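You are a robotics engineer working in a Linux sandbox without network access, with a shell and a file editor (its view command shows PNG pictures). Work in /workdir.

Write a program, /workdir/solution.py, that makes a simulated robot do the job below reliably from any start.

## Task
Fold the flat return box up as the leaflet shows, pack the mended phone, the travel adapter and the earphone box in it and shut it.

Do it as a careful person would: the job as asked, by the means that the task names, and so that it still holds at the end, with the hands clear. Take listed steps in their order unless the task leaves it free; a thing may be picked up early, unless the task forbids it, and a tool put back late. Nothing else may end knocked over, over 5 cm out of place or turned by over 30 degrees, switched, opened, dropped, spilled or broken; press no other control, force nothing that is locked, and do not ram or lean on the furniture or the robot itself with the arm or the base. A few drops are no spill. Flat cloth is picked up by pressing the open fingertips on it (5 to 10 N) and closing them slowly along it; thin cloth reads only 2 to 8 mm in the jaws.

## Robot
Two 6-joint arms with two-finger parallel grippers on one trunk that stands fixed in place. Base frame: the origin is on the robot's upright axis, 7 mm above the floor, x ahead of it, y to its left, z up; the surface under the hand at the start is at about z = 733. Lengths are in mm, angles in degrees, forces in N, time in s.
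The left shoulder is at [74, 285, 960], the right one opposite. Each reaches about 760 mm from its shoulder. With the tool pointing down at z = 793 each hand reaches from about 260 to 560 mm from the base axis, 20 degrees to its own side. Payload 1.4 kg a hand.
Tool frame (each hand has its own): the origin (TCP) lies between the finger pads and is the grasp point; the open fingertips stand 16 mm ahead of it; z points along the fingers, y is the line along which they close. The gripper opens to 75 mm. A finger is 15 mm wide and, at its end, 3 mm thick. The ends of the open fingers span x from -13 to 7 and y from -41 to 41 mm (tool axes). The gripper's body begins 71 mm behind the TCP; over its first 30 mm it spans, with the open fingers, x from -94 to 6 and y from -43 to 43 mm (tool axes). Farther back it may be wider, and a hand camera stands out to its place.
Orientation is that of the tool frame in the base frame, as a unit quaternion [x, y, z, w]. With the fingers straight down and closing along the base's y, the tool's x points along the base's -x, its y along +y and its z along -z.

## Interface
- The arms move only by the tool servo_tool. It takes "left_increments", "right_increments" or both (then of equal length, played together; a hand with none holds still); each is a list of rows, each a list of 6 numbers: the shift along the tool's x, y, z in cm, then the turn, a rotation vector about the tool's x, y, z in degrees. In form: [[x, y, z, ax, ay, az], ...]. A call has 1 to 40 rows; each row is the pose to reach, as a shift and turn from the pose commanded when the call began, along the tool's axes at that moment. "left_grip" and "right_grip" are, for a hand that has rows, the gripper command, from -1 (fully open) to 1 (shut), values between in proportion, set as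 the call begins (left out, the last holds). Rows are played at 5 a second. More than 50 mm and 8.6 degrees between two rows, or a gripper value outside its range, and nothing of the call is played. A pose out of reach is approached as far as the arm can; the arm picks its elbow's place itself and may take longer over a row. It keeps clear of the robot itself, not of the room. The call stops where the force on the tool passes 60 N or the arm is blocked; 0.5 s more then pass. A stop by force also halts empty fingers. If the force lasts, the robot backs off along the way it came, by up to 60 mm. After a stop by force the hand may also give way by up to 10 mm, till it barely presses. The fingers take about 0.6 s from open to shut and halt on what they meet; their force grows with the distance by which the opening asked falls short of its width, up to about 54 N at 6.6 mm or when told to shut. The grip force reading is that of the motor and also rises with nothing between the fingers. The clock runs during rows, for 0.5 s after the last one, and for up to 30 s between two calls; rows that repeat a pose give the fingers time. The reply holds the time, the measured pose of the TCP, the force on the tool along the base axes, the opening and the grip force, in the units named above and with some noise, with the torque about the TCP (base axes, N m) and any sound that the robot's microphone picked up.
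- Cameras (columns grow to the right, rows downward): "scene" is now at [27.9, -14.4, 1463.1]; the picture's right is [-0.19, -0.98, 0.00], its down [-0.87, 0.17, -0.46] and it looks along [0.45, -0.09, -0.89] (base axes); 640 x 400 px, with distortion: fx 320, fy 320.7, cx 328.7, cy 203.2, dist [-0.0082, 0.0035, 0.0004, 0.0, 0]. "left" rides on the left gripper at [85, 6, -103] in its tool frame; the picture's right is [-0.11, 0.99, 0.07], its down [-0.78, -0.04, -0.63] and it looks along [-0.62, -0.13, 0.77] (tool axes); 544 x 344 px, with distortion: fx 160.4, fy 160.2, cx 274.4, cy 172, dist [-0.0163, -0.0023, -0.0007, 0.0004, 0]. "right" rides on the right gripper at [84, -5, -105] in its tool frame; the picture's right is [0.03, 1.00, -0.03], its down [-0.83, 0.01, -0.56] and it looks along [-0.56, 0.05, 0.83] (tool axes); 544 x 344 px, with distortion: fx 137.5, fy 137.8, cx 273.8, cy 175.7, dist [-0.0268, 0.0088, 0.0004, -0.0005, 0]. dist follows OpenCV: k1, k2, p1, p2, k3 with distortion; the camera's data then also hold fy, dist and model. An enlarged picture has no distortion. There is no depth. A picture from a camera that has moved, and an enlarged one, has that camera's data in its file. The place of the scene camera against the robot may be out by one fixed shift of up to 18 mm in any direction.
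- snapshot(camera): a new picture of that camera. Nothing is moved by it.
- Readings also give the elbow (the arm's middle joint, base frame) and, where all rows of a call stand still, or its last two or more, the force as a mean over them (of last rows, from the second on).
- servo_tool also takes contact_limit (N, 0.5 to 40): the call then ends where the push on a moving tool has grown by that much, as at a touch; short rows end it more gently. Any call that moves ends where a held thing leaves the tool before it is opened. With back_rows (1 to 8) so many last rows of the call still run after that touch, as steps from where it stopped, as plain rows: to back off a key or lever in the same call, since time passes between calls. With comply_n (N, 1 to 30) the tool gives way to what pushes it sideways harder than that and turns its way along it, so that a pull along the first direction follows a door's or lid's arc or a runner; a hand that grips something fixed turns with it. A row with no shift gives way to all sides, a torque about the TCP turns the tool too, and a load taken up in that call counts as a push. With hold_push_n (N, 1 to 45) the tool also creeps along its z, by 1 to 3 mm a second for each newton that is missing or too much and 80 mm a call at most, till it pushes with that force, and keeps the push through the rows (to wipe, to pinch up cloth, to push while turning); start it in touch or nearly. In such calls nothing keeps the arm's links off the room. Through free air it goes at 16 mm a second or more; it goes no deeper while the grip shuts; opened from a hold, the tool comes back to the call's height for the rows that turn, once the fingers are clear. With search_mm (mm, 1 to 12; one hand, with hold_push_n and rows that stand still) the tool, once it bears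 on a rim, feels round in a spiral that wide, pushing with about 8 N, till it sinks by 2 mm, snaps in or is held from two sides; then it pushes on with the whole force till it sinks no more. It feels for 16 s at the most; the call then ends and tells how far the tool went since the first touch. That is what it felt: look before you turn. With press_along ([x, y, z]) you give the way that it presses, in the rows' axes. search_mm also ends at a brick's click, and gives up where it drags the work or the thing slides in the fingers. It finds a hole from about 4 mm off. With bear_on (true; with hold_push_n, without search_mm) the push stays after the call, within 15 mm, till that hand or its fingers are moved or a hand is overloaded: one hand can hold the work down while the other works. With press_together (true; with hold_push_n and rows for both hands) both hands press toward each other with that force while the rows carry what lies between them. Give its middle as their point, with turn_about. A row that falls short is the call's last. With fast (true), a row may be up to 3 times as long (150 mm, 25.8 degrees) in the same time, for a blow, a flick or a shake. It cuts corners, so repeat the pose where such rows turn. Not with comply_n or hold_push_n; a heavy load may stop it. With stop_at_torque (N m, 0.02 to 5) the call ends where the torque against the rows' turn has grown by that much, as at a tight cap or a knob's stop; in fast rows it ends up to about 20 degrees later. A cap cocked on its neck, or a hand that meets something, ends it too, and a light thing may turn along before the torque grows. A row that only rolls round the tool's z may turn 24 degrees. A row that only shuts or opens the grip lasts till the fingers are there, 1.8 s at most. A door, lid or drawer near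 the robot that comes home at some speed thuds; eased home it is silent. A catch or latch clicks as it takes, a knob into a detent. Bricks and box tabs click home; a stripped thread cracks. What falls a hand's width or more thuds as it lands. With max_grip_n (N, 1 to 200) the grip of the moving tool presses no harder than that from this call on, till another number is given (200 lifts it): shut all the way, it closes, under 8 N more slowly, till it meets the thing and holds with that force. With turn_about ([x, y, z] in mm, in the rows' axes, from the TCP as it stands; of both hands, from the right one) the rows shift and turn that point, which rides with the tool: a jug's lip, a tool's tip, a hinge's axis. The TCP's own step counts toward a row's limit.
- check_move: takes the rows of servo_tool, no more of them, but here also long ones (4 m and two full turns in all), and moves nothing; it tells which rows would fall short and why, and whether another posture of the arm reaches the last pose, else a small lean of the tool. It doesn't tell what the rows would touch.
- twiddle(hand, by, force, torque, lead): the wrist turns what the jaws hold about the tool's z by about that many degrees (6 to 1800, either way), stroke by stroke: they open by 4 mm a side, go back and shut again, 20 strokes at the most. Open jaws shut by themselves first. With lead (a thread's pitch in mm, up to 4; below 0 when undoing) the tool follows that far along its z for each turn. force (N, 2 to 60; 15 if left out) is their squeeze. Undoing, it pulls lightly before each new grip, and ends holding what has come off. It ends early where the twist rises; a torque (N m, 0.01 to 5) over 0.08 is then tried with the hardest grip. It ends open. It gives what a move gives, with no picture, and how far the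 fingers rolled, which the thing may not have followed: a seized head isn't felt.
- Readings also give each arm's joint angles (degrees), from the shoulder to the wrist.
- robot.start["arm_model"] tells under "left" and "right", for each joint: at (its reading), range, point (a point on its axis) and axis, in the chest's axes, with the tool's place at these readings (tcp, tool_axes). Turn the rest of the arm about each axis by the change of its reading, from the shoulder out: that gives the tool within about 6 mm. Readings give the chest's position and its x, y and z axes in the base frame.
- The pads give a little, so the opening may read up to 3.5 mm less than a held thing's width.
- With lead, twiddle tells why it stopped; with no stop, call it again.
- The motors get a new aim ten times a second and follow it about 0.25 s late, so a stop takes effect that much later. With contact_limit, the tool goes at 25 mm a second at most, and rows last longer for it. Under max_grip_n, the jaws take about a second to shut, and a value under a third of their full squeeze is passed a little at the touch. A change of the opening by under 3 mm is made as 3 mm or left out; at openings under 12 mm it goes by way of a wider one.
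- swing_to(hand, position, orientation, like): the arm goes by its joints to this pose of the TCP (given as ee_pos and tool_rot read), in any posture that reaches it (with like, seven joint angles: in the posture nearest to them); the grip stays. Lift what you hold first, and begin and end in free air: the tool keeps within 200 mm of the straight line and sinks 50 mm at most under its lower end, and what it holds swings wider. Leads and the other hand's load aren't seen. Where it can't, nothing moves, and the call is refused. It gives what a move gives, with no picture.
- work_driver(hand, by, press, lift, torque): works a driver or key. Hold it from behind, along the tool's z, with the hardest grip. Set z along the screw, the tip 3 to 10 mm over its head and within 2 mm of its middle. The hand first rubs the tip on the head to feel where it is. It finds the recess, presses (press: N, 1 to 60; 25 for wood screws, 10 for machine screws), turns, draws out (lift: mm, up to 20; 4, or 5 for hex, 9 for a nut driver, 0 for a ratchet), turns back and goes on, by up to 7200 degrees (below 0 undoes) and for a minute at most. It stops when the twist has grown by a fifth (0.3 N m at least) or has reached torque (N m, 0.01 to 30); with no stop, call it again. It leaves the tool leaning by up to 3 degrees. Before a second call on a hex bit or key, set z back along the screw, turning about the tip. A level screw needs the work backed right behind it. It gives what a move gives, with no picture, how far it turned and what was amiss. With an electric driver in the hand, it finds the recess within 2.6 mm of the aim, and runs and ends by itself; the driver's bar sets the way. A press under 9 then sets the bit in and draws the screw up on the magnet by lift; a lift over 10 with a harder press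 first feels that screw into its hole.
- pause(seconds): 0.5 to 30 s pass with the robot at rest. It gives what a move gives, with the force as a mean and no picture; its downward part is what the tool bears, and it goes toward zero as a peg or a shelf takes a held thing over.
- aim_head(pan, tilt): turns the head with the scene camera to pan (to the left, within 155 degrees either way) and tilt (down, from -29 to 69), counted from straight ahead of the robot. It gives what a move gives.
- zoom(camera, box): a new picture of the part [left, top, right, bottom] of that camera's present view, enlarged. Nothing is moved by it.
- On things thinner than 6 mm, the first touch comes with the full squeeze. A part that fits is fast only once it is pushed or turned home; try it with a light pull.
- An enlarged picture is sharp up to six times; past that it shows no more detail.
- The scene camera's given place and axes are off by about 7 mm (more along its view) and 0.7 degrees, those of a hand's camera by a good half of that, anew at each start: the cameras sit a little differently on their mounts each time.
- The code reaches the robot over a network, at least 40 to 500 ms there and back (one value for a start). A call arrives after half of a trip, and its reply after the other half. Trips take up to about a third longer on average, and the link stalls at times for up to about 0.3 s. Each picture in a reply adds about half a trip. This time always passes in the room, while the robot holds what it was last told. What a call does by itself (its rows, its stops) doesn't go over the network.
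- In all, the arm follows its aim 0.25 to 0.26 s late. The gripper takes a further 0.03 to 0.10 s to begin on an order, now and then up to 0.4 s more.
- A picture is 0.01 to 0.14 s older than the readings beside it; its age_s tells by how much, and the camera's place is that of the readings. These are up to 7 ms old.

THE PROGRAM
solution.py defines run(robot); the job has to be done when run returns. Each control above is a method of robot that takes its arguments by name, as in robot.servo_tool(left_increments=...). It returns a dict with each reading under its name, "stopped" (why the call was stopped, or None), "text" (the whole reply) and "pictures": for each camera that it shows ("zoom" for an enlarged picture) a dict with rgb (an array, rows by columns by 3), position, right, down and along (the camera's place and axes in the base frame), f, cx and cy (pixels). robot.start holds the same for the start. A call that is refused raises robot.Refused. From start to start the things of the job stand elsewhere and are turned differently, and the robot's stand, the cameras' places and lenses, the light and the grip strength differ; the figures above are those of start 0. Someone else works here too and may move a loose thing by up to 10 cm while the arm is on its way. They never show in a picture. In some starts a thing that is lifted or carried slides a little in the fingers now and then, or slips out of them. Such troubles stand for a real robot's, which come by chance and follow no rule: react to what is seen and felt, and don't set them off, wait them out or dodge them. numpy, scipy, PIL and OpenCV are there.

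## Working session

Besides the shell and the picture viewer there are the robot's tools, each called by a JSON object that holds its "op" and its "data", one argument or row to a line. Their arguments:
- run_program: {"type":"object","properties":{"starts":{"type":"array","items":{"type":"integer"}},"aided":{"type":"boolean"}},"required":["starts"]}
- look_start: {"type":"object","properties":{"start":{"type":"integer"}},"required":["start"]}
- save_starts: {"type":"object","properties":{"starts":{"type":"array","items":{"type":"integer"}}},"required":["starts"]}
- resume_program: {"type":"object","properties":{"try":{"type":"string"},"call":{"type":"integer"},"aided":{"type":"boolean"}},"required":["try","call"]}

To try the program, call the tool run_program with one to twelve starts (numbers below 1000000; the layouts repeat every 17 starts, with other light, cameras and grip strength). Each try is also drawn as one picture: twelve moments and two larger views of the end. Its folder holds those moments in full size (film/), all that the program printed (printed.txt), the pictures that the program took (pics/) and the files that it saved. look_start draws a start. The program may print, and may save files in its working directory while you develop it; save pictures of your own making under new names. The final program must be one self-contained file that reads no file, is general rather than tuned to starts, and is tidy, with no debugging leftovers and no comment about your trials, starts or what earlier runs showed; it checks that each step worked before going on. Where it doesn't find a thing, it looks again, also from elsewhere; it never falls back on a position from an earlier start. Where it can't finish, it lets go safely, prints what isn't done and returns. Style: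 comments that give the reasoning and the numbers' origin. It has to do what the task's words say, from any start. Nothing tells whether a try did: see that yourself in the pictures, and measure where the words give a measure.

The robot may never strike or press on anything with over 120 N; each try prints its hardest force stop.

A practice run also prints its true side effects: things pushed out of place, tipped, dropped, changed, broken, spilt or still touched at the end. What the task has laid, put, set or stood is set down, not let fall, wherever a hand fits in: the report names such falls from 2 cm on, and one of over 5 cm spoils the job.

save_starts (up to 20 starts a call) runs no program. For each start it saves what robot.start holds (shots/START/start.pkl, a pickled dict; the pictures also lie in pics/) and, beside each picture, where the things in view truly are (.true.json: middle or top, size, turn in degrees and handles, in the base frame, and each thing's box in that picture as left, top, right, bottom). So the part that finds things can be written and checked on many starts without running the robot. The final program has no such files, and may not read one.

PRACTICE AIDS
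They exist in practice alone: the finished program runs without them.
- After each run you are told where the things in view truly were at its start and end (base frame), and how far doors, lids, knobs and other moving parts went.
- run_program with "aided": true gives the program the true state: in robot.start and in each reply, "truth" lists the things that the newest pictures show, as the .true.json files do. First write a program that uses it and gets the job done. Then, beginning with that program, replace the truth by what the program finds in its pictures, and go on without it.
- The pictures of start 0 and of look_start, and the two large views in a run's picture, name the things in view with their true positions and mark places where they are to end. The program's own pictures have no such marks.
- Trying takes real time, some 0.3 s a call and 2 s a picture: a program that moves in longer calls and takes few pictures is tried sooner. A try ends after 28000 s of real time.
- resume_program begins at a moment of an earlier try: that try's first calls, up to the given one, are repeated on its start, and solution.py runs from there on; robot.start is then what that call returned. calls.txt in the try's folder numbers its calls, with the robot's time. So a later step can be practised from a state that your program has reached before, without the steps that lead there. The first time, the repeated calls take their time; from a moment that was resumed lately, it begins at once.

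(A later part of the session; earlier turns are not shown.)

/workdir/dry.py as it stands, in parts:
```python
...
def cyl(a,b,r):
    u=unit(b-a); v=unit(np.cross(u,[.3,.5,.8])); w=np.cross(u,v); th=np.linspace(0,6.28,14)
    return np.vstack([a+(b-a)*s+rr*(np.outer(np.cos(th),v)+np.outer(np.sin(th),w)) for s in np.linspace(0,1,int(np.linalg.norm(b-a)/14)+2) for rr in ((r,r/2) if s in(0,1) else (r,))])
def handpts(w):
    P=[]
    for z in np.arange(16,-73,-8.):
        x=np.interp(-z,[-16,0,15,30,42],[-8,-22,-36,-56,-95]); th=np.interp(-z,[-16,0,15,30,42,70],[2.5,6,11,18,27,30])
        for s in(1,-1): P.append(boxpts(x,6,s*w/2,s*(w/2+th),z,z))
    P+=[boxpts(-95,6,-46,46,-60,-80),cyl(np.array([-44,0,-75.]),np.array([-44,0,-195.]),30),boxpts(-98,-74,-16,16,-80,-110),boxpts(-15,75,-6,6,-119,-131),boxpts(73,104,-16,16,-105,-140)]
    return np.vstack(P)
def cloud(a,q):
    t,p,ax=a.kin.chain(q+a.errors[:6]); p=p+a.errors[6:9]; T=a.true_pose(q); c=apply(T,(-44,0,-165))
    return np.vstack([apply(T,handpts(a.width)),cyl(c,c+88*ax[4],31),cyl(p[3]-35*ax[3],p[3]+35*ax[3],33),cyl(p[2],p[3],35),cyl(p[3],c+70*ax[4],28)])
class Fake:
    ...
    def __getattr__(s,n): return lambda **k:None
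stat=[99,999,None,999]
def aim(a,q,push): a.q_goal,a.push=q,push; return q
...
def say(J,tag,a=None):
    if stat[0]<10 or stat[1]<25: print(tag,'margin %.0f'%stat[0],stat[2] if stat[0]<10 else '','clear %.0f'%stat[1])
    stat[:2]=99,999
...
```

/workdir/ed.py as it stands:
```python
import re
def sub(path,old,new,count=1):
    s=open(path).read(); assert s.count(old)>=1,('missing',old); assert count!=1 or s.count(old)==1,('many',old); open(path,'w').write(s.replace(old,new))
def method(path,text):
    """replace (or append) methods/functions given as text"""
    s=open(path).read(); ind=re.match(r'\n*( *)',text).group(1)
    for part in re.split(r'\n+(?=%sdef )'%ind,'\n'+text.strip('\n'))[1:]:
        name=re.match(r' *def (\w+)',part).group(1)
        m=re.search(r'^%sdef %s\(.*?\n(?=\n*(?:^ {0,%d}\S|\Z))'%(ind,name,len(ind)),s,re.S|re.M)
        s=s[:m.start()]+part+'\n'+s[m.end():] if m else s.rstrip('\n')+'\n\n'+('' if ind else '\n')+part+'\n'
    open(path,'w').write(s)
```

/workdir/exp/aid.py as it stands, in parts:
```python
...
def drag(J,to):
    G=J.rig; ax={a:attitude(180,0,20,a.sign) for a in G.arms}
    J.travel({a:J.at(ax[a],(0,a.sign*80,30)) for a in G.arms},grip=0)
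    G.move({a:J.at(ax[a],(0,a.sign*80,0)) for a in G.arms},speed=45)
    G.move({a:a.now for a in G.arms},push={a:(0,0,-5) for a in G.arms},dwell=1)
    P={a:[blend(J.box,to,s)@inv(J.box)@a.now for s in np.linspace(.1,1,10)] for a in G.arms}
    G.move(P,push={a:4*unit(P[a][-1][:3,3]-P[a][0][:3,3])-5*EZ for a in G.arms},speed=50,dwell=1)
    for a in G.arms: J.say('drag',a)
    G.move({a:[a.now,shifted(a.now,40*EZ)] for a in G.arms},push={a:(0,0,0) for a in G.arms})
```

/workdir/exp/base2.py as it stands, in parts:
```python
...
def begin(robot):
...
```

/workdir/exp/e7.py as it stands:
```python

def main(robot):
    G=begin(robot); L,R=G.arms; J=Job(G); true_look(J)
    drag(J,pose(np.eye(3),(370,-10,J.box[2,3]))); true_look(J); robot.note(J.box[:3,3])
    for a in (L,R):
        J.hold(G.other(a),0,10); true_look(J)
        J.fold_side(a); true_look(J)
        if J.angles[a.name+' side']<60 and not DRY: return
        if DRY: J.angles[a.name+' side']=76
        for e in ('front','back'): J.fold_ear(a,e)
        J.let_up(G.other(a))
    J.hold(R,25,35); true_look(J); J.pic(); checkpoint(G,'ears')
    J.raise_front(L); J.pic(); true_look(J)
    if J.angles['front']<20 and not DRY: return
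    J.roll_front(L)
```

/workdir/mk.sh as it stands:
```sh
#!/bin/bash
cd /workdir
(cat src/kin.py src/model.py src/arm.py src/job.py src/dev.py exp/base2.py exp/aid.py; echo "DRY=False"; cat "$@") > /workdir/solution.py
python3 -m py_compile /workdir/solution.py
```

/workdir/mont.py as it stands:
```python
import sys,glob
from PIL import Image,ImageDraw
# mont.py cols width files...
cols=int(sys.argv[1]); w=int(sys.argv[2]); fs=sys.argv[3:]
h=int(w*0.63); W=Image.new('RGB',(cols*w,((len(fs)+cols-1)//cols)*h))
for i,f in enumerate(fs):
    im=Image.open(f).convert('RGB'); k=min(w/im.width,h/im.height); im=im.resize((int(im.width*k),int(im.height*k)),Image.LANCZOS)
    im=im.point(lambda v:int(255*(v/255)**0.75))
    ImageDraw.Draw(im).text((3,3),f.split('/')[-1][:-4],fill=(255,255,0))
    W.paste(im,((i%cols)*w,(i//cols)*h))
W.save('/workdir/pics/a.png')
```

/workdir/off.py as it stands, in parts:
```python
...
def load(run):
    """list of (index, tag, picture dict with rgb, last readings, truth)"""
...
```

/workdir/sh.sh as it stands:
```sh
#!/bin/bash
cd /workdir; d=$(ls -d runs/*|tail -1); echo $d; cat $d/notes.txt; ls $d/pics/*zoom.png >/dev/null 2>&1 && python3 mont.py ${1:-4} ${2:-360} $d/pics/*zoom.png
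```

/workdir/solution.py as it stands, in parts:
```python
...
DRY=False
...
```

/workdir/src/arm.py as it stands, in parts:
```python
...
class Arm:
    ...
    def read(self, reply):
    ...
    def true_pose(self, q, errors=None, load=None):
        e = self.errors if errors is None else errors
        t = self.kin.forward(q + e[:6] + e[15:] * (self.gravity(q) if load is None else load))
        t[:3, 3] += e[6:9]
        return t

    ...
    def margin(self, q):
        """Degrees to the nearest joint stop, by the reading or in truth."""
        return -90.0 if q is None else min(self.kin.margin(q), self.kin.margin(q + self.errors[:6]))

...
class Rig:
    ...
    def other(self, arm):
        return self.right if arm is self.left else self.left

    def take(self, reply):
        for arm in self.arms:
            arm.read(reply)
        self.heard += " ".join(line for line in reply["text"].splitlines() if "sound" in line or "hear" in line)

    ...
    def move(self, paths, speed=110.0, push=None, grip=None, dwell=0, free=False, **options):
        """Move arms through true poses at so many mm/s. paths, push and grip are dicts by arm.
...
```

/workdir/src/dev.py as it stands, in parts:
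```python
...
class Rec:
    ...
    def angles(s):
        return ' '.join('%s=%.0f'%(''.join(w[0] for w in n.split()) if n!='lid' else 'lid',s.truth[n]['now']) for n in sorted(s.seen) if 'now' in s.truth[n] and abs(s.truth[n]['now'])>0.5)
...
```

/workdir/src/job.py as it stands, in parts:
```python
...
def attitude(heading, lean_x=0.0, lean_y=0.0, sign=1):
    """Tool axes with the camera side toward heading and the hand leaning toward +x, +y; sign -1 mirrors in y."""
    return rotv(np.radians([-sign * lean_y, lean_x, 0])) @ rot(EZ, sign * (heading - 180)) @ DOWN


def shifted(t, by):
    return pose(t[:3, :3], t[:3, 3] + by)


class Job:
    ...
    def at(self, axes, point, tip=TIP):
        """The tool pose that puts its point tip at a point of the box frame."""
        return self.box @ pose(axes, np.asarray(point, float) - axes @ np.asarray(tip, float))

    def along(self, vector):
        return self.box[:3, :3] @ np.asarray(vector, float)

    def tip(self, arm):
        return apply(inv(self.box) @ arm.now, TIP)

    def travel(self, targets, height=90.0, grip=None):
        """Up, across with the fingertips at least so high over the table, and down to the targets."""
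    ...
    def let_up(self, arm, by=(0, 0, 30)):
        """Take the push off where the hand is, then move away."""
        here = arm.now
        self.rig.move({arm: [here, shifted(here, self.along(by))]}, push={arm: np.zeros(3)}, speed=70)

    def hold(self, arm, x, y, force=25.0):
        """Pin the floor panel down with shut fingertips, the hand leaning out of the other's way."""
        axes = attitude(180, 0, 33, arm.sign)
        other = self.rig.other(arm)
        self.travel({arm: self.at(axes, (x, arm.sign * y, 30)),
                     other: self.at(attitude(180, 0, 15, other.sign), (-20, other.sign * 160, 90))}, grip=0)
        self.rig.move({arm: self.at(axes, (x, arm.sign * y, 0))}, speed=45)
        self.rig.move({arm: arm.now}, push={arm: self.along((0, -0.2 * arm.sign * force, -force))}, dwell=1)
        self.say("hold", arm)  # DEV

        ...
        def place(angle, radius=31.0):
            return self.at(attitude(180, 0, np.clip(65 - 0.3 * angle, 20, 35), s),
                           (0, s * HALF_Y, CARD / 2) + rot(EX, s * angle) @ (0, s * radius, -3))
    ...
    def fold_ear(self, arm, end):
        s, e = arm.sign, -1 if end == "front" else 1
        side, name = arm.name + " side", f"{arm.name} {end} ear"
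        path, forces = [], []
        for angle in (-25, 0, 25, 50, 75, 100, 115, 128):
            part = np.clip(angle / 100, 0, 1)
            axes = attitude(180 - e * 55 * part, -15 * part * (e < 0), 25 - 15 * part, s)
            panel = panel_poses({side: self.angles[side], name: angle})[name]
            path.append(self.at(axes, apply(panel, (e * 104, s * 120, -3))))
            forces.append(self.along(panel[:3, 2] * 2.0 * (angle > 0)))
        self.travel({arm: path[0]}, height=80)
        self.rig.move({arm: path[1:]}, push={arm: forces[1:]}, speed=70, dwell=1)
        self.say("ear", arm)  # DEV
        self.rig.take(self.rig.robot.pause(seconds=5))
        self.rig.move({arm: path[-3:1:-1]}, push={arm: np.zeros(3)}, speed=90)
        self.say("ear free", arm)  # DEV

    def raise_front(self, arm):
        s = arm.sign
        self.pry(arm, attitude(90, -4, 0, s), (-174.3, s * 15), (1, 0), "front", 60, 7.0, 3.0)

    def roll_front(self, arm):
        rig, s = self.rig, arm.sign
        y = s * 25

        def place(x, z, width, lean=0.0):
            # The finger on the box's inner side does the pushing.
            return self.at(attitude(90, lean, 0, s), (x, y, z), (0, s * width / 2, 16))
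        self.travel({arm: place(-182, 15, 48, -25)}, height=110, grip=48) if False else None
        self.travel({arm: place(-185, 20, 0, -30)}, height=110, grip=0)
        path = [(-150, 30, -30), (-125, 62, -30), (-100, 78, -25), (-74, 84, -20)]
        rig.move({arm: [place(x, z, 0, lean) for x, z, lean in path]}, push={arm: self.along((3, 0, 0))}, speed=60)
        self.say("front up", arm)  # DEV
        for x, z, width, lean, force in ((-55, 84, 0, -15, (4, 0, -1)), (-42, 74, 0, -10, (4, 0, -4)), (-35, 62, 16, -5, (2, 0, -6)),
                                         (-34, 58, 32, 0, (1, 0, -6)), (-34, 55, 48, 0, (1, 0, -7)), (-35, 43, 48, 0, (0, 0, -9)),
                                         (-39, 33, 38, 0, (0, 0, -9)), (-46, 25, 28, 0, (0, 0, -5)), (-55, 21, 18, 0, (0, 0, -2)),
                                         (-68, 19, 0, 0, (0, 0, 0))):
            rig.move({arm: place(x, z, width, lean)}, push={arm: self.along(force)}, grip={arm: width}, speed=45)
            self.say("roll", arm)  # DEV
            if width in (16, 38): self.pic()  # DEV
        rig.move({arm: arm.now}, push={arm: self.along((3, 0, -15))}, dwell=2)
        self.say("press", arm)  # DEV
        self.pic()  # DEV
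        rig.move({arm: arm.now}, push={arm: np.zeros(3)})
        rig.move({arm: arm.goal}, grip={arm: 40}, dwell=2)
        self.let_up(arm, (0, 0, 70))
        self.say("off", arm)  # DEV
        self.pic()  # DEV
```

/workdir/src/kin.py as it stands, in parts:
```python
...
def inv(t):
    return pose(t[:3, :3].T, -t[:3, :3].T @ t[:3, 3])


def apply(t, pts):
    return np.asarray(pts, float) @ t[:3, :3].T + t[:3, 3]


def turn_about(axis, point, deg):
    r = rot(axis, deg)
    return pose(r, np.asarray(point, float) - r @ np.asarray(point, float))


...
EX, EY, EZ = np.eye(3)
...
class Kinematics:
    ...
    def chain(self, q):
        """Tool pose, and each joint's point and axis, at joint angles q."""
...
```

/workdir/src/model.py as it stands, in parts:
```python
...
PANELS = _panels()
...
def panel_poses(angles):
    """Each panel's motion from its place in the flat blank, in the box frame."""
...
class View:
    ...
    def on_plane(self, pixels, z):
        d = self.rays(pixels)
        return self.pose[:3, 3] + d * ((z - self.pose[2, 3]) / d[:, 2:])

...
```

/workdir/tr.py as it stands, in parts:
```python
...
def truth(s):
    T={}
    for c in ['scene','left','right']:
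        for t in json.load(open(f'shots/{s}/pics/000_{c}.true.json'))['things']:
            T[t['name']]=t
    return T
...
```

```bash
cd /workdir && python3 - <<'EOF'
from ed import *
sub('src/job.py',"-15 * part * (e < 0), 25 - 15 * part, s)","-10, 25 - 10 * part, s)")
sub('exp/aid.py',"    for a in G.arms: J.say('drag',a)\n","    for a in G.arms: J.say('drag',a)\n    if DRY: G.robot.truth['box'].update(centre=list(to[:3,3]+[0,0,1.5]),yaw=-90)\n")
EOF
./mk.sh exp/e7.py runs/009_start4/ck_cal.txt && python3 dry.py 2>&1 | grep -v ^roll| tail -30
```

```text
ear margin 36  clear 23
ear free margin 49  clear 23
ear margin 31  clear 23
ear free margin 57  clear 23
press margin 38  clear 16
off margin 26  clear 16
dry ok
```

{"op": "resume_program", "data": {
  "try": "009_start4",
  "call": 31,
  "aided": true
}}

```text
start 4: the program ran to its end; ended at 267 s after 74 calls; force stops 0; side effects: pb box is still touched; pb box right back ear is still touched; picture: runs/017_start4/film.png
truly, at the start (base frame, mm): flat return box middle [418.0, -38.0, 739.0], turned -88.0 degrees; mended phone middle [517.0, 209.0, 746.0], turned -16.0 degrees; flat return box inside top [419.0, -38.0, 741.0], turned -88.0 degrees; travel adapter middle [469.0, -274.0, 749.0], turned 77.0 degrees; earphone box middle [380.0, -263.0, 748.0], turned -22.0 degrees; flat return box left front ear middle [316.0, 74.0, 739.0], turned to -0.0 degrees (shut 90.0, open 0.0); flat return box inner wall middle [266.0, -43.0, 739.0], turned to -0.0 degrees (shut 90.0, open 0.0); flat return box right front ear middle [324.0, -157.0, 739.0], turned to -0.0 degrees (shut 90.0, open 0.0); flat return box wall top middle [294.0, -42.0, 739.0], turned to -0.0 degrees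 (shut 90.0, open 0.0); flat return box front wall middle [322.0, -41.0, 739.0], turned to -0.0 degrees (shut 90.0, open 0.0); flat return box right side middle [422.0, -154.0, 739.0], turned to 0.0 degrees (shut 90.0, open 0.0); flat return box left side middle [414.0, 78.0, 739.0], turned to 0.0 degrees (shut 90.0, open 0.0); flat return box right back ear middle [518.0, -151.0, 739.0], turned to 0.0 degrees (shut 90.0, open 0.0); blue charging lead middle [332.0, 285.0, 740.0]; narrow blue plug middle [436.0, 229.0, 742.0], turned -76.0 degrees; flat return box left back ear middle [509.0, 81.0, 739.0], turned to 0.0 degrees (shut 90.0, open 0.0)
truly, at the end (base frame, mm): flat return box middle [370.0, -5.0, 746.0], turned -89.0 degrees; mended phone middle [517.0, 209.0, 746.0], turned -16.0 degrees; flat return box inside top [372.0, -5.0, 747.0], turned -89.0 degrees; travel adapter middle [469.0, -274.0, 749.0], turned 77.0 degrees; earphone box middle [380.0, -263.0, 748.0], turned -22.0 degrees; flat return box right back ear middle [455.0, -71.0, 763.0], turned to 58.4 degrees (shut 90.0, open 0.0); flat return box right side middle [373.0, -96.0, 770.0], turned to 89.6 degrees (shut 90.0, open 0.0); flat return box back wall middle [466.0, -3.0, 739.0], turned to 5.0 degrees (shut 90.0, open 0.0); flat return box left back ear middle [442.0, 65.0, 768.0], turned to 82.9 degrees (shut 90.0, open 0.0); flat return box wall top middle [246.0, -7.0, 756.0], turned to 0.0 degrees (shut 90.0, open 0.0); flat return box inner wall middle [219.0, -7.0, 759.0], turned to -0.0 degrees (shut 90.0, open 0.0); flat return box front wall middle [274.0, -6.0, 754.0], turned to -0.0 degrees (shut 90.0, open 0.0); flat return box left front ear middle [275.0, 80.0, 779.0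], turned to 18.6 degrees (shut 90.0, open 0.0); flat return box right front ear middle [278.0, -89.0, 778.0], turned to 18.4 degrees (shut 90.0, open 0.0); flat return box left side middle [370.0, 91.0, 770.0], turned to 80.9 degrees (shut 90.0, open 0.0); flat return box lid middle [557.0, -1.0, 739.0], turned to 0.0 degrees (shut 90.0, open 0.0)
truly, parts that move: flat return box left front ear turns from 90 (shut) to 0 (open) degrees: -0 at the start, -3.1 to 21.8 on the way, 18.6 at the end; flat return box inner wall turns from 90 (shut) to 0 (open) degrees: -0 at the start, -0 to -0 on the way, -0 at the end; flat return box right front ear turns from 90 (shut) to 0 (open) degrees: -0 at the start, -2.1 to 18.9 on the way, 18.4 at the end; flat return box wall top turns from 90 (shut) to 0 (open) degrees: -0 at the start, -0 to -0 on the way, 0 at the end; flat return box front wall turns from 90 (shut) to 0 (open) degrees: -0 at the start, -0 to -0 on the way, -0 at the end; flat return box right side turns from 90 (shut) to 0 (open) degrees: 0 at the start, 0 to 135.4 on the way, 89.6 at the end; flat return box left side turns from 90 (shut) to 0 (open) degrees: 0 at the start, 0 to 136 on the way, 80.9 at the end; flat return box right back ear turns from 90 (shut) to 0 (open) degrees: 0 at the start, -2.1 to 156.9 on the way, 58.4 at the end
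```

```bash
cd /workdir && ./sh.sh 3 420; true
```

```text
runs/017_start4
[4] drag l -53,115,1 F 4,-2,5 w0  BOX -48,28,0,-2,0 
[4] drag r -58,-53,3 F 3,-3,7 w0  BOX -48,28,0,-2,0 
[5] [368.0, -12.0, 737.5]
[8] hold r -3,-10,0 F 2,-4,20 w0  BOX 1,2,0,0,0 
[10] land l -2,150,-2 F -1,1,7 w0   
[11] slide l -3,142,-2 F -0,4,2 w0   
[12] slide l -3,140,-1 F -2,12,2 w0   
[13] slide l -3,139,-1 F -3,12,1 w0   
[14] pry l -3,139,8 F 0,10,-2 w0 ls=10  
[15] pry l -3,134,21 F 0,11,-1 w0 ls=27  
[16] pry l -2,124,34 F -1,11,4 w0 ls=47  
[17] pry l -2,115,41 F -2,9,6 w0 ls=60  
[18] let go l -5,133,51 F 2,-0,0 w0 ls=44  
[20] side l -1,73,20 F -2,6,5 w0 lbe=-2 lfe=-2 ls=135  
[22] side free l 0,139,38 F 2,-0,-2 w0 lbe=-1 lfe=-1 ls=81  
[23] STOP None ["row 8 (row 8: the arm would meet the robot's body; short by 6.0 mm and 0.0 degrees)"]
[24] STOP None ["row 1 (row 1: the arm would meet the robot's body; short by 10.0 mm and 1.0 degrees)"]
[24] ear l -106,118,29 F 2,2,4 w0   
[26] ear free l -102,87,26 F 1,-1,-1 w0 lfe=22 ls=84  
[28] ear l 47,75,31 F 2,-1,1 w0 lbe=151 lfe=19 ls=78  
[30] ear free l 104,89,29 F -0,0,-0 w0 lbe=88 ls=74  
[34] hold l 4,8,-1 F -1,6,26 w0 lbe=83 ls=90 BOX -1,6,0,1,0 
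[36] land r -2,-150,-1 F 0,-2,8 w0   
[37] slide r -2,-139,-0 F -1,-4,2 w0   
[38] slide r -2,-137,1 F -1,-11,-0 w0 rs=1  
[39] slide r -2,-137,2 F -2,-11,0 w0 rs=2  
[40] pry r -1,-135,12 F 0,-11,-2 w0 rs=13  
[41] pry r -1,-130,25 F -0,-12,-0 w0 rs=29  
[42] pry r -2,-120,37 F -2,-9,4 w0 rs=49  
[43] pry r -1,-102,47 F -1,-6,6 w0 rs=75  
[44] let go r -3,-121,57 F 2,1,0 w0 rs=43  
[46] side r -4,-71,21 F -3,-5,5 w0 rbe=-1 rfe=-1 rs=135  
[48] side free r 0,-139,37 F 1,0,0 w0 rs=80  
[49] STOP None ["row 8 (row 8: the arm would meet the robot's body; short by 6.0 mm and 0.0 degrees)"]
[50] STOP None ["row 1 (row 1: the arm would meet the robot's body; short by 10.0 mm and 1.0 degrees)"]
[50] ear r -102,-117,29 F -0,-0,0 w0   
[52] ear free r -106,-87,27 F 1,-0,-2 w0 rfe=19  
[54] ear r 39,-76,26 F 3,1,-0 w0 ls=91 rbe=157 rfe=18 rs=72  
[56] ear free r 102,-89,27 F -1,1,1 w0 rbe=92 rs=71  
[60] hold r 34,-30,4 F -3,-3,24 w0 bw=6 ls=81 rbe=59 rs=89 BOX 1,-1,7,0,6 
[62] CHECKPOINT ears
[63] STOP None ["row 22 (row 22: the arm would meet the robot's body; short by 8.0 mm and 0.0 degrees)"]
[64] STOP None ["row 1 (row 1: the arm would meet the robot's body; short by 17.0 mm and 2.0 degrees)"]
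[64] land l -178,14,50 F 1,1,1 w0 bw=5 rs=90 BOX 0,0,0,0,5 
[65] STOP None ["row 1 (row 1: the arm would meet the robot's body; short by 13.0 mm and 2.0 degrees)"]
[65] slide l -178,14,50 F -0,0,2 w0  BOX 0,0,0,0,5 
[66] STOP None ["row 1 (row 1: the arm would meet the robot's body; short by 16.0 mm and 2.0 degrees)"]
[66] slide l -178,15,49 F -0,-0,1 w0  BOX 0,0,0,0,5 
[67] STOP None ["row 1 (row 1: the arm would meet the robot's body; short by 19.0 mm and 3.0 degrees)"]
[67] slide l -178,15,49 F 0,-0,0 w0  BOX 0,0,0,0,5 
[68] pry l -144,9,69 F -0,-1,-2 w0  BOX 0,0,0,0,5 
[69] pry l -135,8,90 F -1,-0,-1 w0  BOX 0,0,0,0,5 
[70] pry l -121,8,110 F -0,0,-0 w0  BOX 0,0,0,0,5 
[71] STOP None ['row 2 (row 2: the arm would meet the other arm; short by 4.0 mm and 1.0 degrees)']
[71] pry l -115,9,116 F -1,-1,-1 w0  BOX 0,0,0,0,5 
[72] STOP None ['row 1 (row 1: the arm would meet the other arm; short by 13.0 mm and 1.0 degrees)']
[72] pry l -115,10,116 F -0,1,-1 w0  BOX 0,0,0,0,5 
[73] STOP None ['row 1 (row 1: the arm would meet the other arm; short by 10.0 mm and 1.0 degrees)']
[73] let go l -115,10,116 F 0,0,-0 w0 rbe=58 BOX 0,0,0,0,5 
```

```bash
cd /workdir && cat > t.py <<'EOF'
import sys
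from dry import *
G=begin(Fake()); L=pickle.load(open(sys.argv[1]+'/log.pkl','rb'))
for i,(n,k,r,_) in enumerate(L):
    if any('out of reach' in x for x in r):
        for a in G.arms: a.read(r); a.errors=a.errors*0
        C=[cloud(a,a.q) for a in G.arms]; h=0 if 'left_increments' in k else 1; a=G.arms[h]
        msg=[r[x] for x in r if 'out of reach' in x][0]
        if 'body' in msg:
            print(i,'body',[(z,int(C[h][abs(C[h][:,2]-z)<10][:,0].min())) for z in range(840,941,20)])
        else:
            d,j=cKDTree(C[0]).query(C[1]); m=d.argmin(); print(i,'arm',d.min().round(),apply(inv(G.left.now),C[0][j[m]]).round(),apply(inv(G.right.now),C[1][m]).round())
v=G.scene0
for z in (860,880,900): print(z,v.on_plane([[320,320],[200,325],[440,316]],z)[:,:2].round().tolist())
EOF
python3 t.py runs/017_start4; python3 mont.py 2 640 runs/017_start4/film/00* runs/017_start4/film/11*
```

```text
23 body [(840, 249), (860, 150), (880, 147), (900, 147), (920, 263), (940, 261)]
24 body [(840, 251), (860, 151), (880, 148), (900, 148), (920, 263), (940, 262)]
49 body [(840, 246), (860, 145), (880, 143), (900, 141), (920, 193), (940, 194)]
50 body [(840, 250), (860, 148), (880, 144), (900, 143), (920, 195), (940, 196)]
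63 body [(840, 170), (860, 149), (880, 146), (900, 159), (920, 159), (940, 156)]
64 body [(840, 171), (860, 149), (880, 146), (900, 159), (920, 159), (940, 156)]
65 body [(840, 171), (860, 149), (880, 146), (900, 159), (920, 159), (940, 156)]
66 body [(840, 170), (860, 149), (880, 146), (900, 161), (920, 159), (940, 156)]
67 body [(840, 170), (860, 149), (880, 146), (900, 161), (920, 159), (940, 156)]
71 arm 51.0 [-114.   56. -189.] [  77.   83. -325.]
72 arm 50.0 [-114.   56. -189.] [  77.   83. -325.]
73 arm 50.0 [-114.   56. -189.] [  77.   83. -325.]
860 [[157.0, -10.0], [158.0, 191.0], [151.0, -213.0]]
880 [[152.0, -10.0], [154.0, 184.0], [147.0, -206.0]]
900 [[148.0, -10.0], [150.0, 178.0], [143.0, -199.0]]
```

View /workdir/pics/a.png

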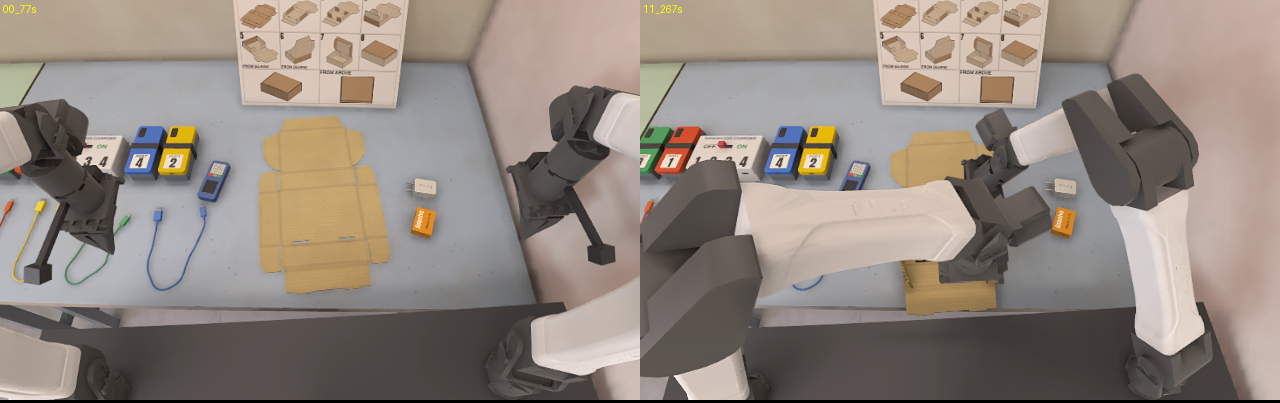

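```bash
cd /workdir && python3 - <<'EOF'
from ed import *
method('dry.py','''
def cloud(a,q,true=True):
    e=a.errors*true
    t,p,ax=a.kin.chain(q+e[:6]); p=p+e[6:9]; T=a.true_pose(q,e); c=apply(T,(-44,0,-165))
    return apply(T,handpts(a.width)),np.vstack([cyl(c,c+100*ax[4],45),cyl(p[3]-45*ax[3],p[3]+45*ax[3],45),cyl(p[2],p[3],55),cyl(p[3],c+70*ax[4],40)])
def play(G,aims,grips=None,**o):
    for a,w in (grips or {}).items(): a.width=w
    n=max(map(len,aims.values()))
    for i in range(n):
        for a,r in aims.items():
            a.q=r[min(i,len(r)-1)]; m=a.margin(a.q)
            if m<stat[0]: stat[0]=m; stat[2]=(a.name,np.round(a.q).tolist())
        if (n-1-i)%3: continue
        for true in (1,0):
            A,B=[cloud(a,a.q,true) for a in G.arms]
            stat[1]=min(stat[1],cKDTree(A[0]).query(B[0],distance_upper_bound=60)[0].min())
            stat[3]=min(stat[3],cKDTree(np.vstack(A)).query(B[1],distance_upper_bound=60)[0].min(),cKDTree(B[0]).query(A[1],distance_upper_bound=60)[0].min())
            P=np.vstack(A+B); stat[4]=min(stat[4],np.hypot(np.maximum(P[:,0]-145,0),np.maximum(abs(P[:,2]-885)-15,0)).min())
    return True
def say(J,tag,a=None):
    if stat[0]<10 or min(stat[1],stat[3],stat[4])<25: print(tag,'margin %.0f'%stat[0],stat[2] if stat[0]<10 else '','hands %.0f wrists %.0f plate %.0f'%(stat[1],stat[3],stat[4]))
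    stat[:]=99,99,None,99,99
''')
sub('dry.py','stat=[99,999,None,999]','stat=[99,99,None,99,99]')
sub('src/job.py',"-10, 25 - 10 * part, s)","-22 * (e > 0), 25 - 10 * part, s)")
sub('src/job.py',"(-25, 0, 25, 50, 75, 100, 115, 128)","(-25, 0, 25, 50, 75, 100, 112, 124)")
sub('src/job.py',"attitude(90, -4, 0, s), (-174.3, s * 15), (1, 0), \"front\", 60,","attitude(90, -4, 3, s), (-177.3, s * 50), (1, 0), \"front\", 60,")
sub('src/job.py',"y = s * 25\n","y = s * 40\n")
sub('src/job.py',"attitude(90, lean, 0, s), (x, y, z)","attitude(90, lean, 18, s), (x, y, z)")
sub('src/job.py',"""        self.travel({arm: place(-182, 15, 48, -25)}, height=110, grip=48) if False else None
        self.travel({arm: place(-185, 20, 0, -30)}, height=110, grip=0)
        path = [(-150, 30, -30), (-125, 62, -30), (-100, 78, -25), (-74, 84, -20)]
""","""        self.travel({arm: place(-185, 35, 0, -8)}, height=110, grip=0)
        path = [(-155, 40, -15), (-125, 62, -20), (-100, 76, -20), (-74, 82, -20)]
""")
sub('exp/e7.py','(370,-10,','(430,-10,'); sub('exp/e7.py','J.hold(R,25,35)','J.hold(R,0,15)'); sub('exp/e7.py','J.hold(G.other(a),0,10)','J.hold(G.other(a),0,15)')
sub('src/job.py',"attitude(180, 0, 33, arm.sign)","attitude(180, 0, 30, arm.sign)")
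EOF
./mk.sh exp/e7.py runs/009_start4/ck_cal.txt && python3 dry.py
```

```text
ear margin 50  hands 21 wrists 46 plate 99
ear free margin 60  hands 21 wrists 50 plate 99
ear margin 55  hands 23 wrists 27 plate 99
ear free margin 68  hands 23 wrists 27 plate 99
land margin 31  hands 46 wrists 19 plate 47
slide margin 58  hands 47 wrists 19 plate 55
slide margin 58  hands 45 wrists 18 plate 58
slide margin 58  hands 43 wrists 18 plate 60
pry margin 54  hands 40 wrists 22 plate 59
pry margin 36  hands 41 wrists 23 plate 99
let go margin 34  hands 41 wrists 23 plate 91
roll margin 50  hands 26 wrists 24 plate 99
roll margin 44  hands 20 wrists 20 plate 99
roll margin 46  hands 16 wrists 21 plate 99
roll margin 47  hands 5 wrists 19 plate 99
roll margin 49  hands 4 wrists 20 plate 99
roll margin 51  hands 8 wrists 20 plate 99
roll margin 52  hands 9 wrists 22 plate 99
roll margin 53  hands 12 wrists 26 plate 99
press margin 53  hands 12 wrists 26 plate 99
off margin 41  hands 10 wrists 24 plate 99
dry ok
```

```bash
cd /workdir && python3 - <<'EOF'
from ed import *
sub('src/job.py',"y = s * 40\n","y = s * 55\n")
sub('exp/e7.py','J.hold(R,0,15)','J.hold(R,6,20)')
EOF
./mk.sh exp/e7.py runs/009_start4/ck_cal.txt && python3 dry.py | grep roll | sort -k5 -n | head -2
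```

```text
roll margin 49  hands 20 wrists 40 plate 99
roll margin 52  hands 21 wrists 40 plate 99
```

{"op": "resume_program", "data": {
  "try": "009_start4",
  "call": 31,
  "aided": true
}}

```text
start 4: the program ran to its end; ended at 274 s after 74 calls; force stops 0; side effects: pb box is still touched; pb box right back ear is still touched; picture: runs/018_start4/film.png
truly, at the start (base frame, mm): flat return box middle [418.0, -38.0, 739.0], turned -88.0 degrees; mended phone middle [517.0, 209.0, 746.0], turned -16.0 degrees; flat return box inside top [419.0, -38.0, 741.0], turned -88.0 degrees; travel adapter middle [469.0, -274.0, 749.0], turned 77.0 degrees; earphone box middle [380.0, -263.0, 748.0], turned -22.0 degrees; flat return box left front ear middle [316.0, 74.0, 739.0], turned to -0.0 degrees (shut 90.0, open 0.0); flat return box inner wall middle [266.0, -43.0, 739.0], turned to -0.0 degrees (shut 90.0, open 0.0); flat return box right front ear middle [324.0, -157.0, 739.0], turned to -0.0 degrees (shut 90.0, open 0.0); flat return box wall top middle [294.0, -42.0, 739.0], turned to -0.0 degrees (shut 90.0, open 0.0); flat return box front wall middle [322.0, -41.0, 739.0], turned to -0.0 degrees (shut 90.0, open 0.0); flat return box right side middle [422.0, -154.0, 739.0], turned to 0.0 degrees (shut 90.0, open 0.0); flat return box left side middle [414.0, 78.0, 739.0], turned to 0.0 degrees (shut 90.0, open 0.0); flat return box right back ear middle [518.0, -151.0, 739.0], turned to 0.0 degrees (shut 90.0, open 0.0); blue charging lead middle [332.0, 285.0, 740.0]; narrow blue plug middle [436.0, 229.0, 742.0], turned -76.0 degrees; flat return box left back ear middle [509.0, 81.0, 739.0], turned to 0.0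 degrees (shut 90.0, open 0.0)
truly, at the end (base frame, mm): flat return box middle [444.0, -9.0, 739.0], turned -91.0 degrees; mended phone middle [517.0, 209.0, 746.0], turned -16.0 degrees; flat return box inside top [446.0, -9.0, 741.0], turned -91.0 degrees; travel adapter middle [469.0, -274.0, 749.0], turned 77.0 degrees; earphone box middle [380.0, -263.0, 748.0], turned -22.0 degrees; flat return box right side middle [442.0, -103.0, 764.0], turned to 84.5 degrees (shut 90.0, open 0.0); flat return box right back ear middle [517.0, -78.0, 766.0], turned to 77.9 degrees (shut 90.0, open 0.0); flat return box back wall middle [540.0, -11.0, 739.0], turned to 0.0 degrees (shut 90.0, open 0.0); flat return box front wall middle [348.0, -7.0, 739.0], turned to 0.1 degrees (shut 90.0, open 0.0); flat return box left front ear middle [371.0, 60.0, 768.0], turned to 77.7 degrees (shut 90.0, open 0.0); flat return box right front ear middle [350.0, -84.0, 765.0], turned to 35.0 degrees (shut 90.0, open 0.0); flat return box left back ear middle [519.0, 58.0, 768.0], turned to 79.2 degrees (shut 90.0, open 0.0); flat return box left side middle [446.0, 86.0, 764.0], turned to 80.8 degrees (shut 90.0, open 0.0); flat return box wall top middle [320.0, -7.0, 739.0], turned to 0.0 degrees (shut 90.0, open 0.0); flat return box inner wall middle [293.0, -6.0, 739.0], turned to -0.0 degrees (shut 90.0, open 0.0); flat return box lid middle [631.0, -13.0, 739.0], turned to -0.0 degrees (shut 90.0, open 0.0)
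truly, parts that move: flat return box left front ear turns from 90 (shut) to 0 (open) degrees: -0 at the start, -2.6 to 133.4 on the way, 77.7 at the end; flat return box inner wall turns from 90 (shut) to 0 (open) degrees: -0 at the start, -0 to -0 on the way, -0 at the end; flat return box right front ear turns from 90 (shut) to 0 (open) degrees: -0 at the start, -2.2 to 63.4 on the way, 35 at the end; flat return box wall top turns from 90 (shut) to 0 (open) degrees: -0 at the start, -0 to -0 on the way, 0 at the end; flat return box front wall turns from 90 (shut) to 0 (open) degrees: -0 at the start, -0 to 0.1 on the way, 0.1 at the end; flat return box right side turns from 90 (shut) to 0 (open) degrees: 0 at the start, 0 to 135.5 on the way, 84.5 at the end; flat return box left side turns from 90 (shut) to 0 (open) degrees: 0 at the start, 0 to 135.7 on the way, 80.8 at the end; flat return box right back ear turns from 90 (shut) to 0 (open) degrees: 0 at the start, -2.2 to 152.9 on the way, 77.9 at the end
```

```bash
cd /workdir && ./sh.sh 3 420 | awk -F'[][]' '$2>=56 || /ear|STOP/'; true
```

```text
[24] ear l -67,67,38 F -5,1,2 w0 lfe=133 ls=90  
[26] ear free l -104,87,30 F 2,-0,-1 w0 lfe=78 ls=81  
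[28] ear l 52,71,36 F 3,-2,1 w0 lbe=150 ls=89  
[30] ear free l 103,86,30 F -2,1,0 w0 lbe=87 ls=81  
[50] ear r -80,-69,35 F -7,-1,3 w0 lbe=79 ls=85 rfe=63 rs=92 BOX 4,-1,0,1,0 
[52] ear free r -105,-85,30 F 1,0,-0 w0 ls=84 rfe=35 rs=80 BOX 4,-1,0,1,0 
[54] ear r 57,-70,39 F 3,1,0 w0 rbe=153 rs=88 BOX 4,-2,0,1,0 
[56] ear free r 104,-87,31 F 0,-0,1 w0 rbe=90 rs=80 BOX 4,-2,0,1,0 
[60] hold r 10,-13,-0 F -1,-2,16 w0 ls=81 rbe=79 rs=91 BOX 4,-2,0,1,0 
[62] CHECKPOINT ears
[64] land l -186,53,0 F -1,-1,7 w0   
[65] slide l -175,54,1 F -3,0,-1 w0 rs=90  
[66] slide l -169,56,2 F -8,0,-1 w0 rbe=78 rs=88 BOX 4,-0,0,-1,0 
[67] slide l -169,56,2 F -7,-1,0 w0  BOX 5,-0,0,-1,0 
[68] pry l -122,40,34 F 1,-0,-1 w0 rs=85 BOX 7,-0,0,-2,0 
[69] pry l -115,41,57 F -1,-0,-2 w0  BOX 7,-0,0,-2,0 
[70] pry l -101,44,77 F -0,0,-0 w0  BOX 7,-0,0,-2,0 
[71] pry l -85,45,92 F -1,1,-1 w0  BOX 7,-0,0,-2,0 
[72] pry l -82,46,94 F -3,1,1 w0  BOX 7,-0,0,-2,0 
[73] let go l -99,46,109 F 1,-2,0 w0 rs=84 BOX 7,-0,0,-2,0 
```

```bash
cd /workdir && python3 - <<'EOF'
from ed import *
method('src/job.py','''
    def hold(self, arm, x, y, force=32.0):
        """Pin the floor panel down with shut fingertips, the hand leaning out of the other's way."""
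        axes = attitude(180, 0, 26, arm.sign)
        other = self.rig.other(arm)
        self.travel({arm: self.at(axes, (x, arm.sign * y, 30)),
                     other: self.at(attitude(180, 0, 15, other.sign), (-20, other.sign * 160, 90))}, grip=0)
        self.rig.move({arm: self.at(axes, (x, arm.sign * y, 0))}, speed=45)
        self.holding = self.along((0, -0.3 * arm.sign * force, -force))
        self.rig.move({arm: arm.now}, push={arm: self.holding}, dwell=1)
        self.say("hold", arm)  # DEV

    def pry(self, arm, axes, edge, inward, crease, top, push, lift):
        """Raise a flat panel: a fingertip on the table presses against its cut edge and takes it up by friction."""
        rig, holder = self.rig, self.rig.other(arm)
        edge, inward = np.array([*edge, 0.0]), np.array([*inward, 0.0])
        self.travel({arm: self.at(axes, edge - 8 * inward + 25 * EZ)}, grip=0)
        rig.move({arm: self.at(axes, edge - 7 * inward - 3 * EZ)}, speed=40, dwell=1)
        self.say("land", arm)  # DEV
        brace = self.holding * (0.5, 0.5, 1) - self.along(6 * inward)
        for force, down in ((8.0, 3.0), (12.0, 3.0), (12.0, 2.0), (12.0, 1.0)):
            rig.move({arm: shifted(arm.now, self.along(2 * inward)), holder: holder.goal},
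                     push={arm: self.along(force * inward - down * EZ), holder: brace}, dwell=2)
            self.say("slide", arm)  # DEV
            if force > 10 and arm.force[2] < -0.4 * arm.force @ self.along(inward):
                break
        start = self.tip(arm)
        if (start - edge) @ inward > 12:
            self.let_up(arm)
            return False
        _, point, axis, _ = PANELS[crease]
        path, forces = [], []
        for angle in np.r_[0.5, 2, 5, np.arange(10, top + 1, 5)]:
            turn = turn_about(axis, (*point, 0), angle)
            path.append(self.at(axes, start + apply(turn, edge) - edge))
            forces.append(self.along(turn[:3, :3] @ (push * inward + lift * min(1.0, 0.1 + angle / 15) * EZ)))
        for k in range(0, len(path), 4):  # DEV
            rig.move({arm: path[k:k + 4]}, push={arm: forces[k:k + 4]}, speed=60)
            self.say("pry", arm)  # DEV
        self.let_up(arm, turn[:3, :3] @ (-22 * inward - 8 * EZ))
        self.say("let go", arm)  # DEV
        return True

    def fold_ear(self, arm, end):
        s, e = arm.sign, -1 if end == "front" else 1
        side, name = arm.name + " side", f"{arm.name} {end} ear"
        path, forces = [], []
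        for angle in (-35, 0, 25, 50, 75, 100, 118, 135):
            part = np.clip(angle / 100, 0, 1)
            axes = attitude(50, 0, 22 - 12 * part, s) if e < 0 else attitude(180 - 45 * part, -20, 25 - 10 * part, s)
            panel = panel_poses({side: self.angles[side] - 6 * part, name: angle * (1 if e < 0 else 0.92)})[name]
            path.append(self.at(axes, apply(panel, (e * 106, s * 120, -5))))
            forces.append(self.along(panel[:3, 2] * 2.0 * (angle > 0)))
        self.travel({arm: path[0]}, height=80)
        self.rig.move({arm: path[1:]}, push={arm: forces[1:]}, speed=70, dwell=1)
        self.say("ear", arm)  # DEV
        self.rig.take(self.rig.robot.pause(seconds=5))
        self.rig.move({arm: path[-3:1:-1]}, push={arm: np.zeros(3)}, speed=90)
        self.say("ear free", arm)  # DEV
''')
sub('exp/e7.py','J.hold(R,6,20)','J.hold(R,2,15)'); sub('exp/e7.py','J.hold(G.other(a),0,15)','J.hold(G.other(a),-3,10)')
EOF
./mk.sh exp/e7.py runs/009_start4/ck_cal.txt && python3 dry.py
```

```text
ear margin 26  hands 21 wrists 45 plate 83
ear free margin 54  hands 21 wrists 54 plate 99
ear margin 25  hands 26 wrists 11 plate 64
ear free margin 63  hands 26 wrists 11 plate 99
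land margin 31  hands 42 wrists 12 plate 47
slide margin 56  hands 46 wrists 11 plate 56
slide margin 56  hands 44 wrists 10 plate 58
pry margin 54  hands 38 wrists 11 plate 57
pry margin 47  hands 29 wrists 20 plate 56
pry margin 36  hands 30 wrists 20 plate 99
let go margin 35  hands 30 wrists 20 plate 89
roll margin 45  hands 22 wrists 24 plate 99
roll margin 46  hands 19 wrists 23 plate 99
roll margin 47  hands 12 wrists 26 plate 99
roll margin 49  hands 8 wrists 23 plate 99
roll margin 52  hands 12 wrists 25 plate 99
roll margin 53  hands 13 wrists 28 plate 99
roll margin 54  hands 16 wrists 31 plate 99
press margin 54  hands 16 wrists 32 plate 99
off margin 41  hands 14 wrists 28 plate 99
dry ok
```

{"op": "resume_program", "data": {
  "try": "009_start4",
  "call": 31,
  "aided": true
}}

```text
start 4: the program ran to its end; ended at 283 s after 68 calls; force stops 0; side effects: pb box is still touched; picture: runs/019_start4/film.png
truly, at the start (base frame, mm): flat return box middle [418.0, -38.0, 739.0], turned -88.0 degrees; mended phone middle [517.0, 209.0, 746.0], turned -16.0 degrees; flat return box inside top [419.0, -38.0, 741.0], turned -88.0 degrees; travel adapter middle [469.0, -274.0, 749.0], turned 77.0 degrees; earphone box middle [380.0, -263.0, 748.0], turned -22.0 degrees; flat return box left front ear middle [316.0, 74.0, 739.0], turned to -0.0 degrees (shut 90.0, open 0.0); flat return box inner wall middle [266.0, -43.0, 739.0], turned to -0.0 degrees (shut 90.0, open 0.0); flat return box right front ear middle [324.0, -157.0, 739.0], turned to -0.0 degrees (shut 90.0, open 0.0); flat return box wall top middle [294.0, -42.0, 739.0], turned to -0.0 degrees (shut 90.0, open 0.0); flat return box front wall middle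 [322.0, -41.0, 739.0], turned to -0.0 degrees (shut 90.0, open 0.0); flat return box right side middle [422.0, -154.0, 739.0], turned to 0.0 degrees (shut 90.0, open 0.0); flat return box left side middle [414.0, 78.0, 739.0], turned to 0.0 degrees (shut 90.0, open 0.0); flat return box right back ear middle [518.0, -151.0, 739.0], turned to 0.0 degrees (shut 90.0, open 0.0); blue charging lead middle [332.0, 285.0, 740.0]; narrow blue plug middle [436.0, 229.0, 742.0], turned -76.0 degrees; flat return box left back ear middle [509.0, 81.0, 739.0], turned to 0.0 degrees (shut 90.0, open 0.0)
truly, at the end (base frame, mm): flat return box middle [434.0, -14.0, 739.0], turned -90.0 degrees; mended phone middle [517.0, 209.0, 746.0], turned -16.0 degrees; flat return box inside top [436.0, -14.0, 741.0], turned -90.0 degrees; travel adapter middle [469.0, -274.0, 749.0], turned 77.0 degrees; earphone box middle [380.0, -263.0, 748.0], turned -22.0 degrees; flat return box right side middle [435.0, -109.0, 764.0], turned to 80.8 degrees (shut 90.0, open 0.0); flat return box left front ear middle [362.0, 53.0, 768.0], turned to 83.1 degrees (shut 90.0, open 0.0); flat return box wall top middle [310.0, -14.0, 740.0], turned to -0.5 degrees (shut 90.0, open 0.0); flat return box right back ear middle [507.0, -82.0, 768.0], turned to 82.2 degrees (shut 90.0, open 0.0); flat return box right front ear middle [362.0, -81.0, 768.0], turned to 81.2 degrees (shut 90.0, open 0.0); flat return box inner wall middle [283.0, -15.0, 740.0], turned to -0.3 degrees (shut 90.0, open 0.0); flat return box front wall middle [338.0, -14.0, 740.0], turned to 0.6 degrees (shut 90.0, open 0.0); flat return box back wall middle [531.0, -13.0, 739.0], turned to 0.0 degrees (shut 90.0, open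 0.0); flat return box left back ear middle [505.0, 56.0, 768.0], turned to 83.4 degrees (shut 90.0, open 0.0); flat return box left side middle [434.0, 82.0, 764.0], turned to 80.1 degrees (shut 90.0, open 0.0); flat return box lid middle [622.0, -12.0, 739.0], turned to -0.0 degrees (shut 90.0, open 0.0)
truly, parts that move: flat return box left front ear turns from 90 (shut) to 0 (open) degrees: -0 at the start, -2.2 to 143.1 on the way, 83.1 at the end; flat return box inner wall turns from 90 (shut) to 0 (open) degrees: -0 at the start, -0.3 to 4.8 on the way, -0.3 at the end; flat return box right front ear turns from 90 (shut) to 0 (open) degrees: -0 at the start, -2.4 to 143.5 on the way, 81.2 at the end; flat return box wall top turns from 90 (shut) to 0 (open) degrees: -0 at the start, -0.5 to 5.3 on the way, -0.5 at the end; flat return box front wall turns from 90 (shut) to 0 (open) degrees: -0 at the start, -0 to 5.5 on the way, 0.6 at the end; flat return box right side turns from 90 (shut) to 0 (open) degrees: 0 at the start, 0 to 135.6 on the way, 80.8 at the end; flat return box left side turns from 90 (shut) to 0 (open) degrees: 0 at the start, 0 to 135.5 on the way, 80.1 at the end; flat return box right back ear turns from 90 (shut) to 0 (open) degrees: 0 at the start, -2.4 to 152.1 on the way, 82.2 at the end
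```

```bash
cd /workdir && ./sh.sh 3 420 | awk -F'[][]' '$2>=54 || /ear|STOP/'; true
```

```text
[22] ear l -43,74,38 F -2,-0,0 w0 lfe=143  
[24] ear free l -111,94,29 F 2,0,-1 w0 lfe=83 ls=76  
[26] ear l 46,73,36 F 3,-1,1 w0 lbe=150 ls=83  
[28] ear free l 103,91,28 F -0,0,0 w0 lbe=87 ls=77  
[46] ear r -43,-75,37 F -2,-0,0 w0 rfe=144 rs=79  
[48] ear free r -111,-93,29 F 2,1,-0 w0 ls=80 rfe=81 rs=73 BOX 1,-2,0,0,0 
[50] ear r 48,-73,37 F 2,1,1 w0 rbe=152 rs=81 BOX 1,-3,0,0,0 
[52] ear free r 106,-90,30 F -0,-0,-0 w0 rbe=88 rs=76 BOX 1,-4,0,0,0 
[56] hold r 3,-10,-1 F 1,-9,28 w0 lbe=83 rbe=82 rs=81 BOX 1,-5,0,0,0 
[58] CHECKPOINT ears
[60] land l -186,54,0 F -2,-1,10 w0   
[61] slide l -175,50,2 F -6,1,-1 w0   
[62] slide l -174,49,1 F -13,0,-1 w0   
[63] pry l -172,50,21 F -8,1,-1 w0 fw=6 iw=5 wt=5  
[64] pry l -118,35,67 F -0,0,-1 w0 fw=1 iw=0 wt=0  
[65] STOP None ['row 1 (row 1: the arm would meet the other arm; short by 8.0 mm and 0.0 degrees)']
[65] pry l -118,35,67 F -1,-1,-1 w0   
[66] STOP None ['row 1 (row 1: the arm would meet the other arm; short by 20.0 mm and 1.0 degrees)']
[66] pry l -118,35,67 F -0,-0,-1 w0   
[67] STOP None ['row 2 (row 2: the arm would meet the other arm; short by 17.0 mm and 1.0 degrees)']
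[67] let go l -116,33,69 F -0,0,0 w0   
```

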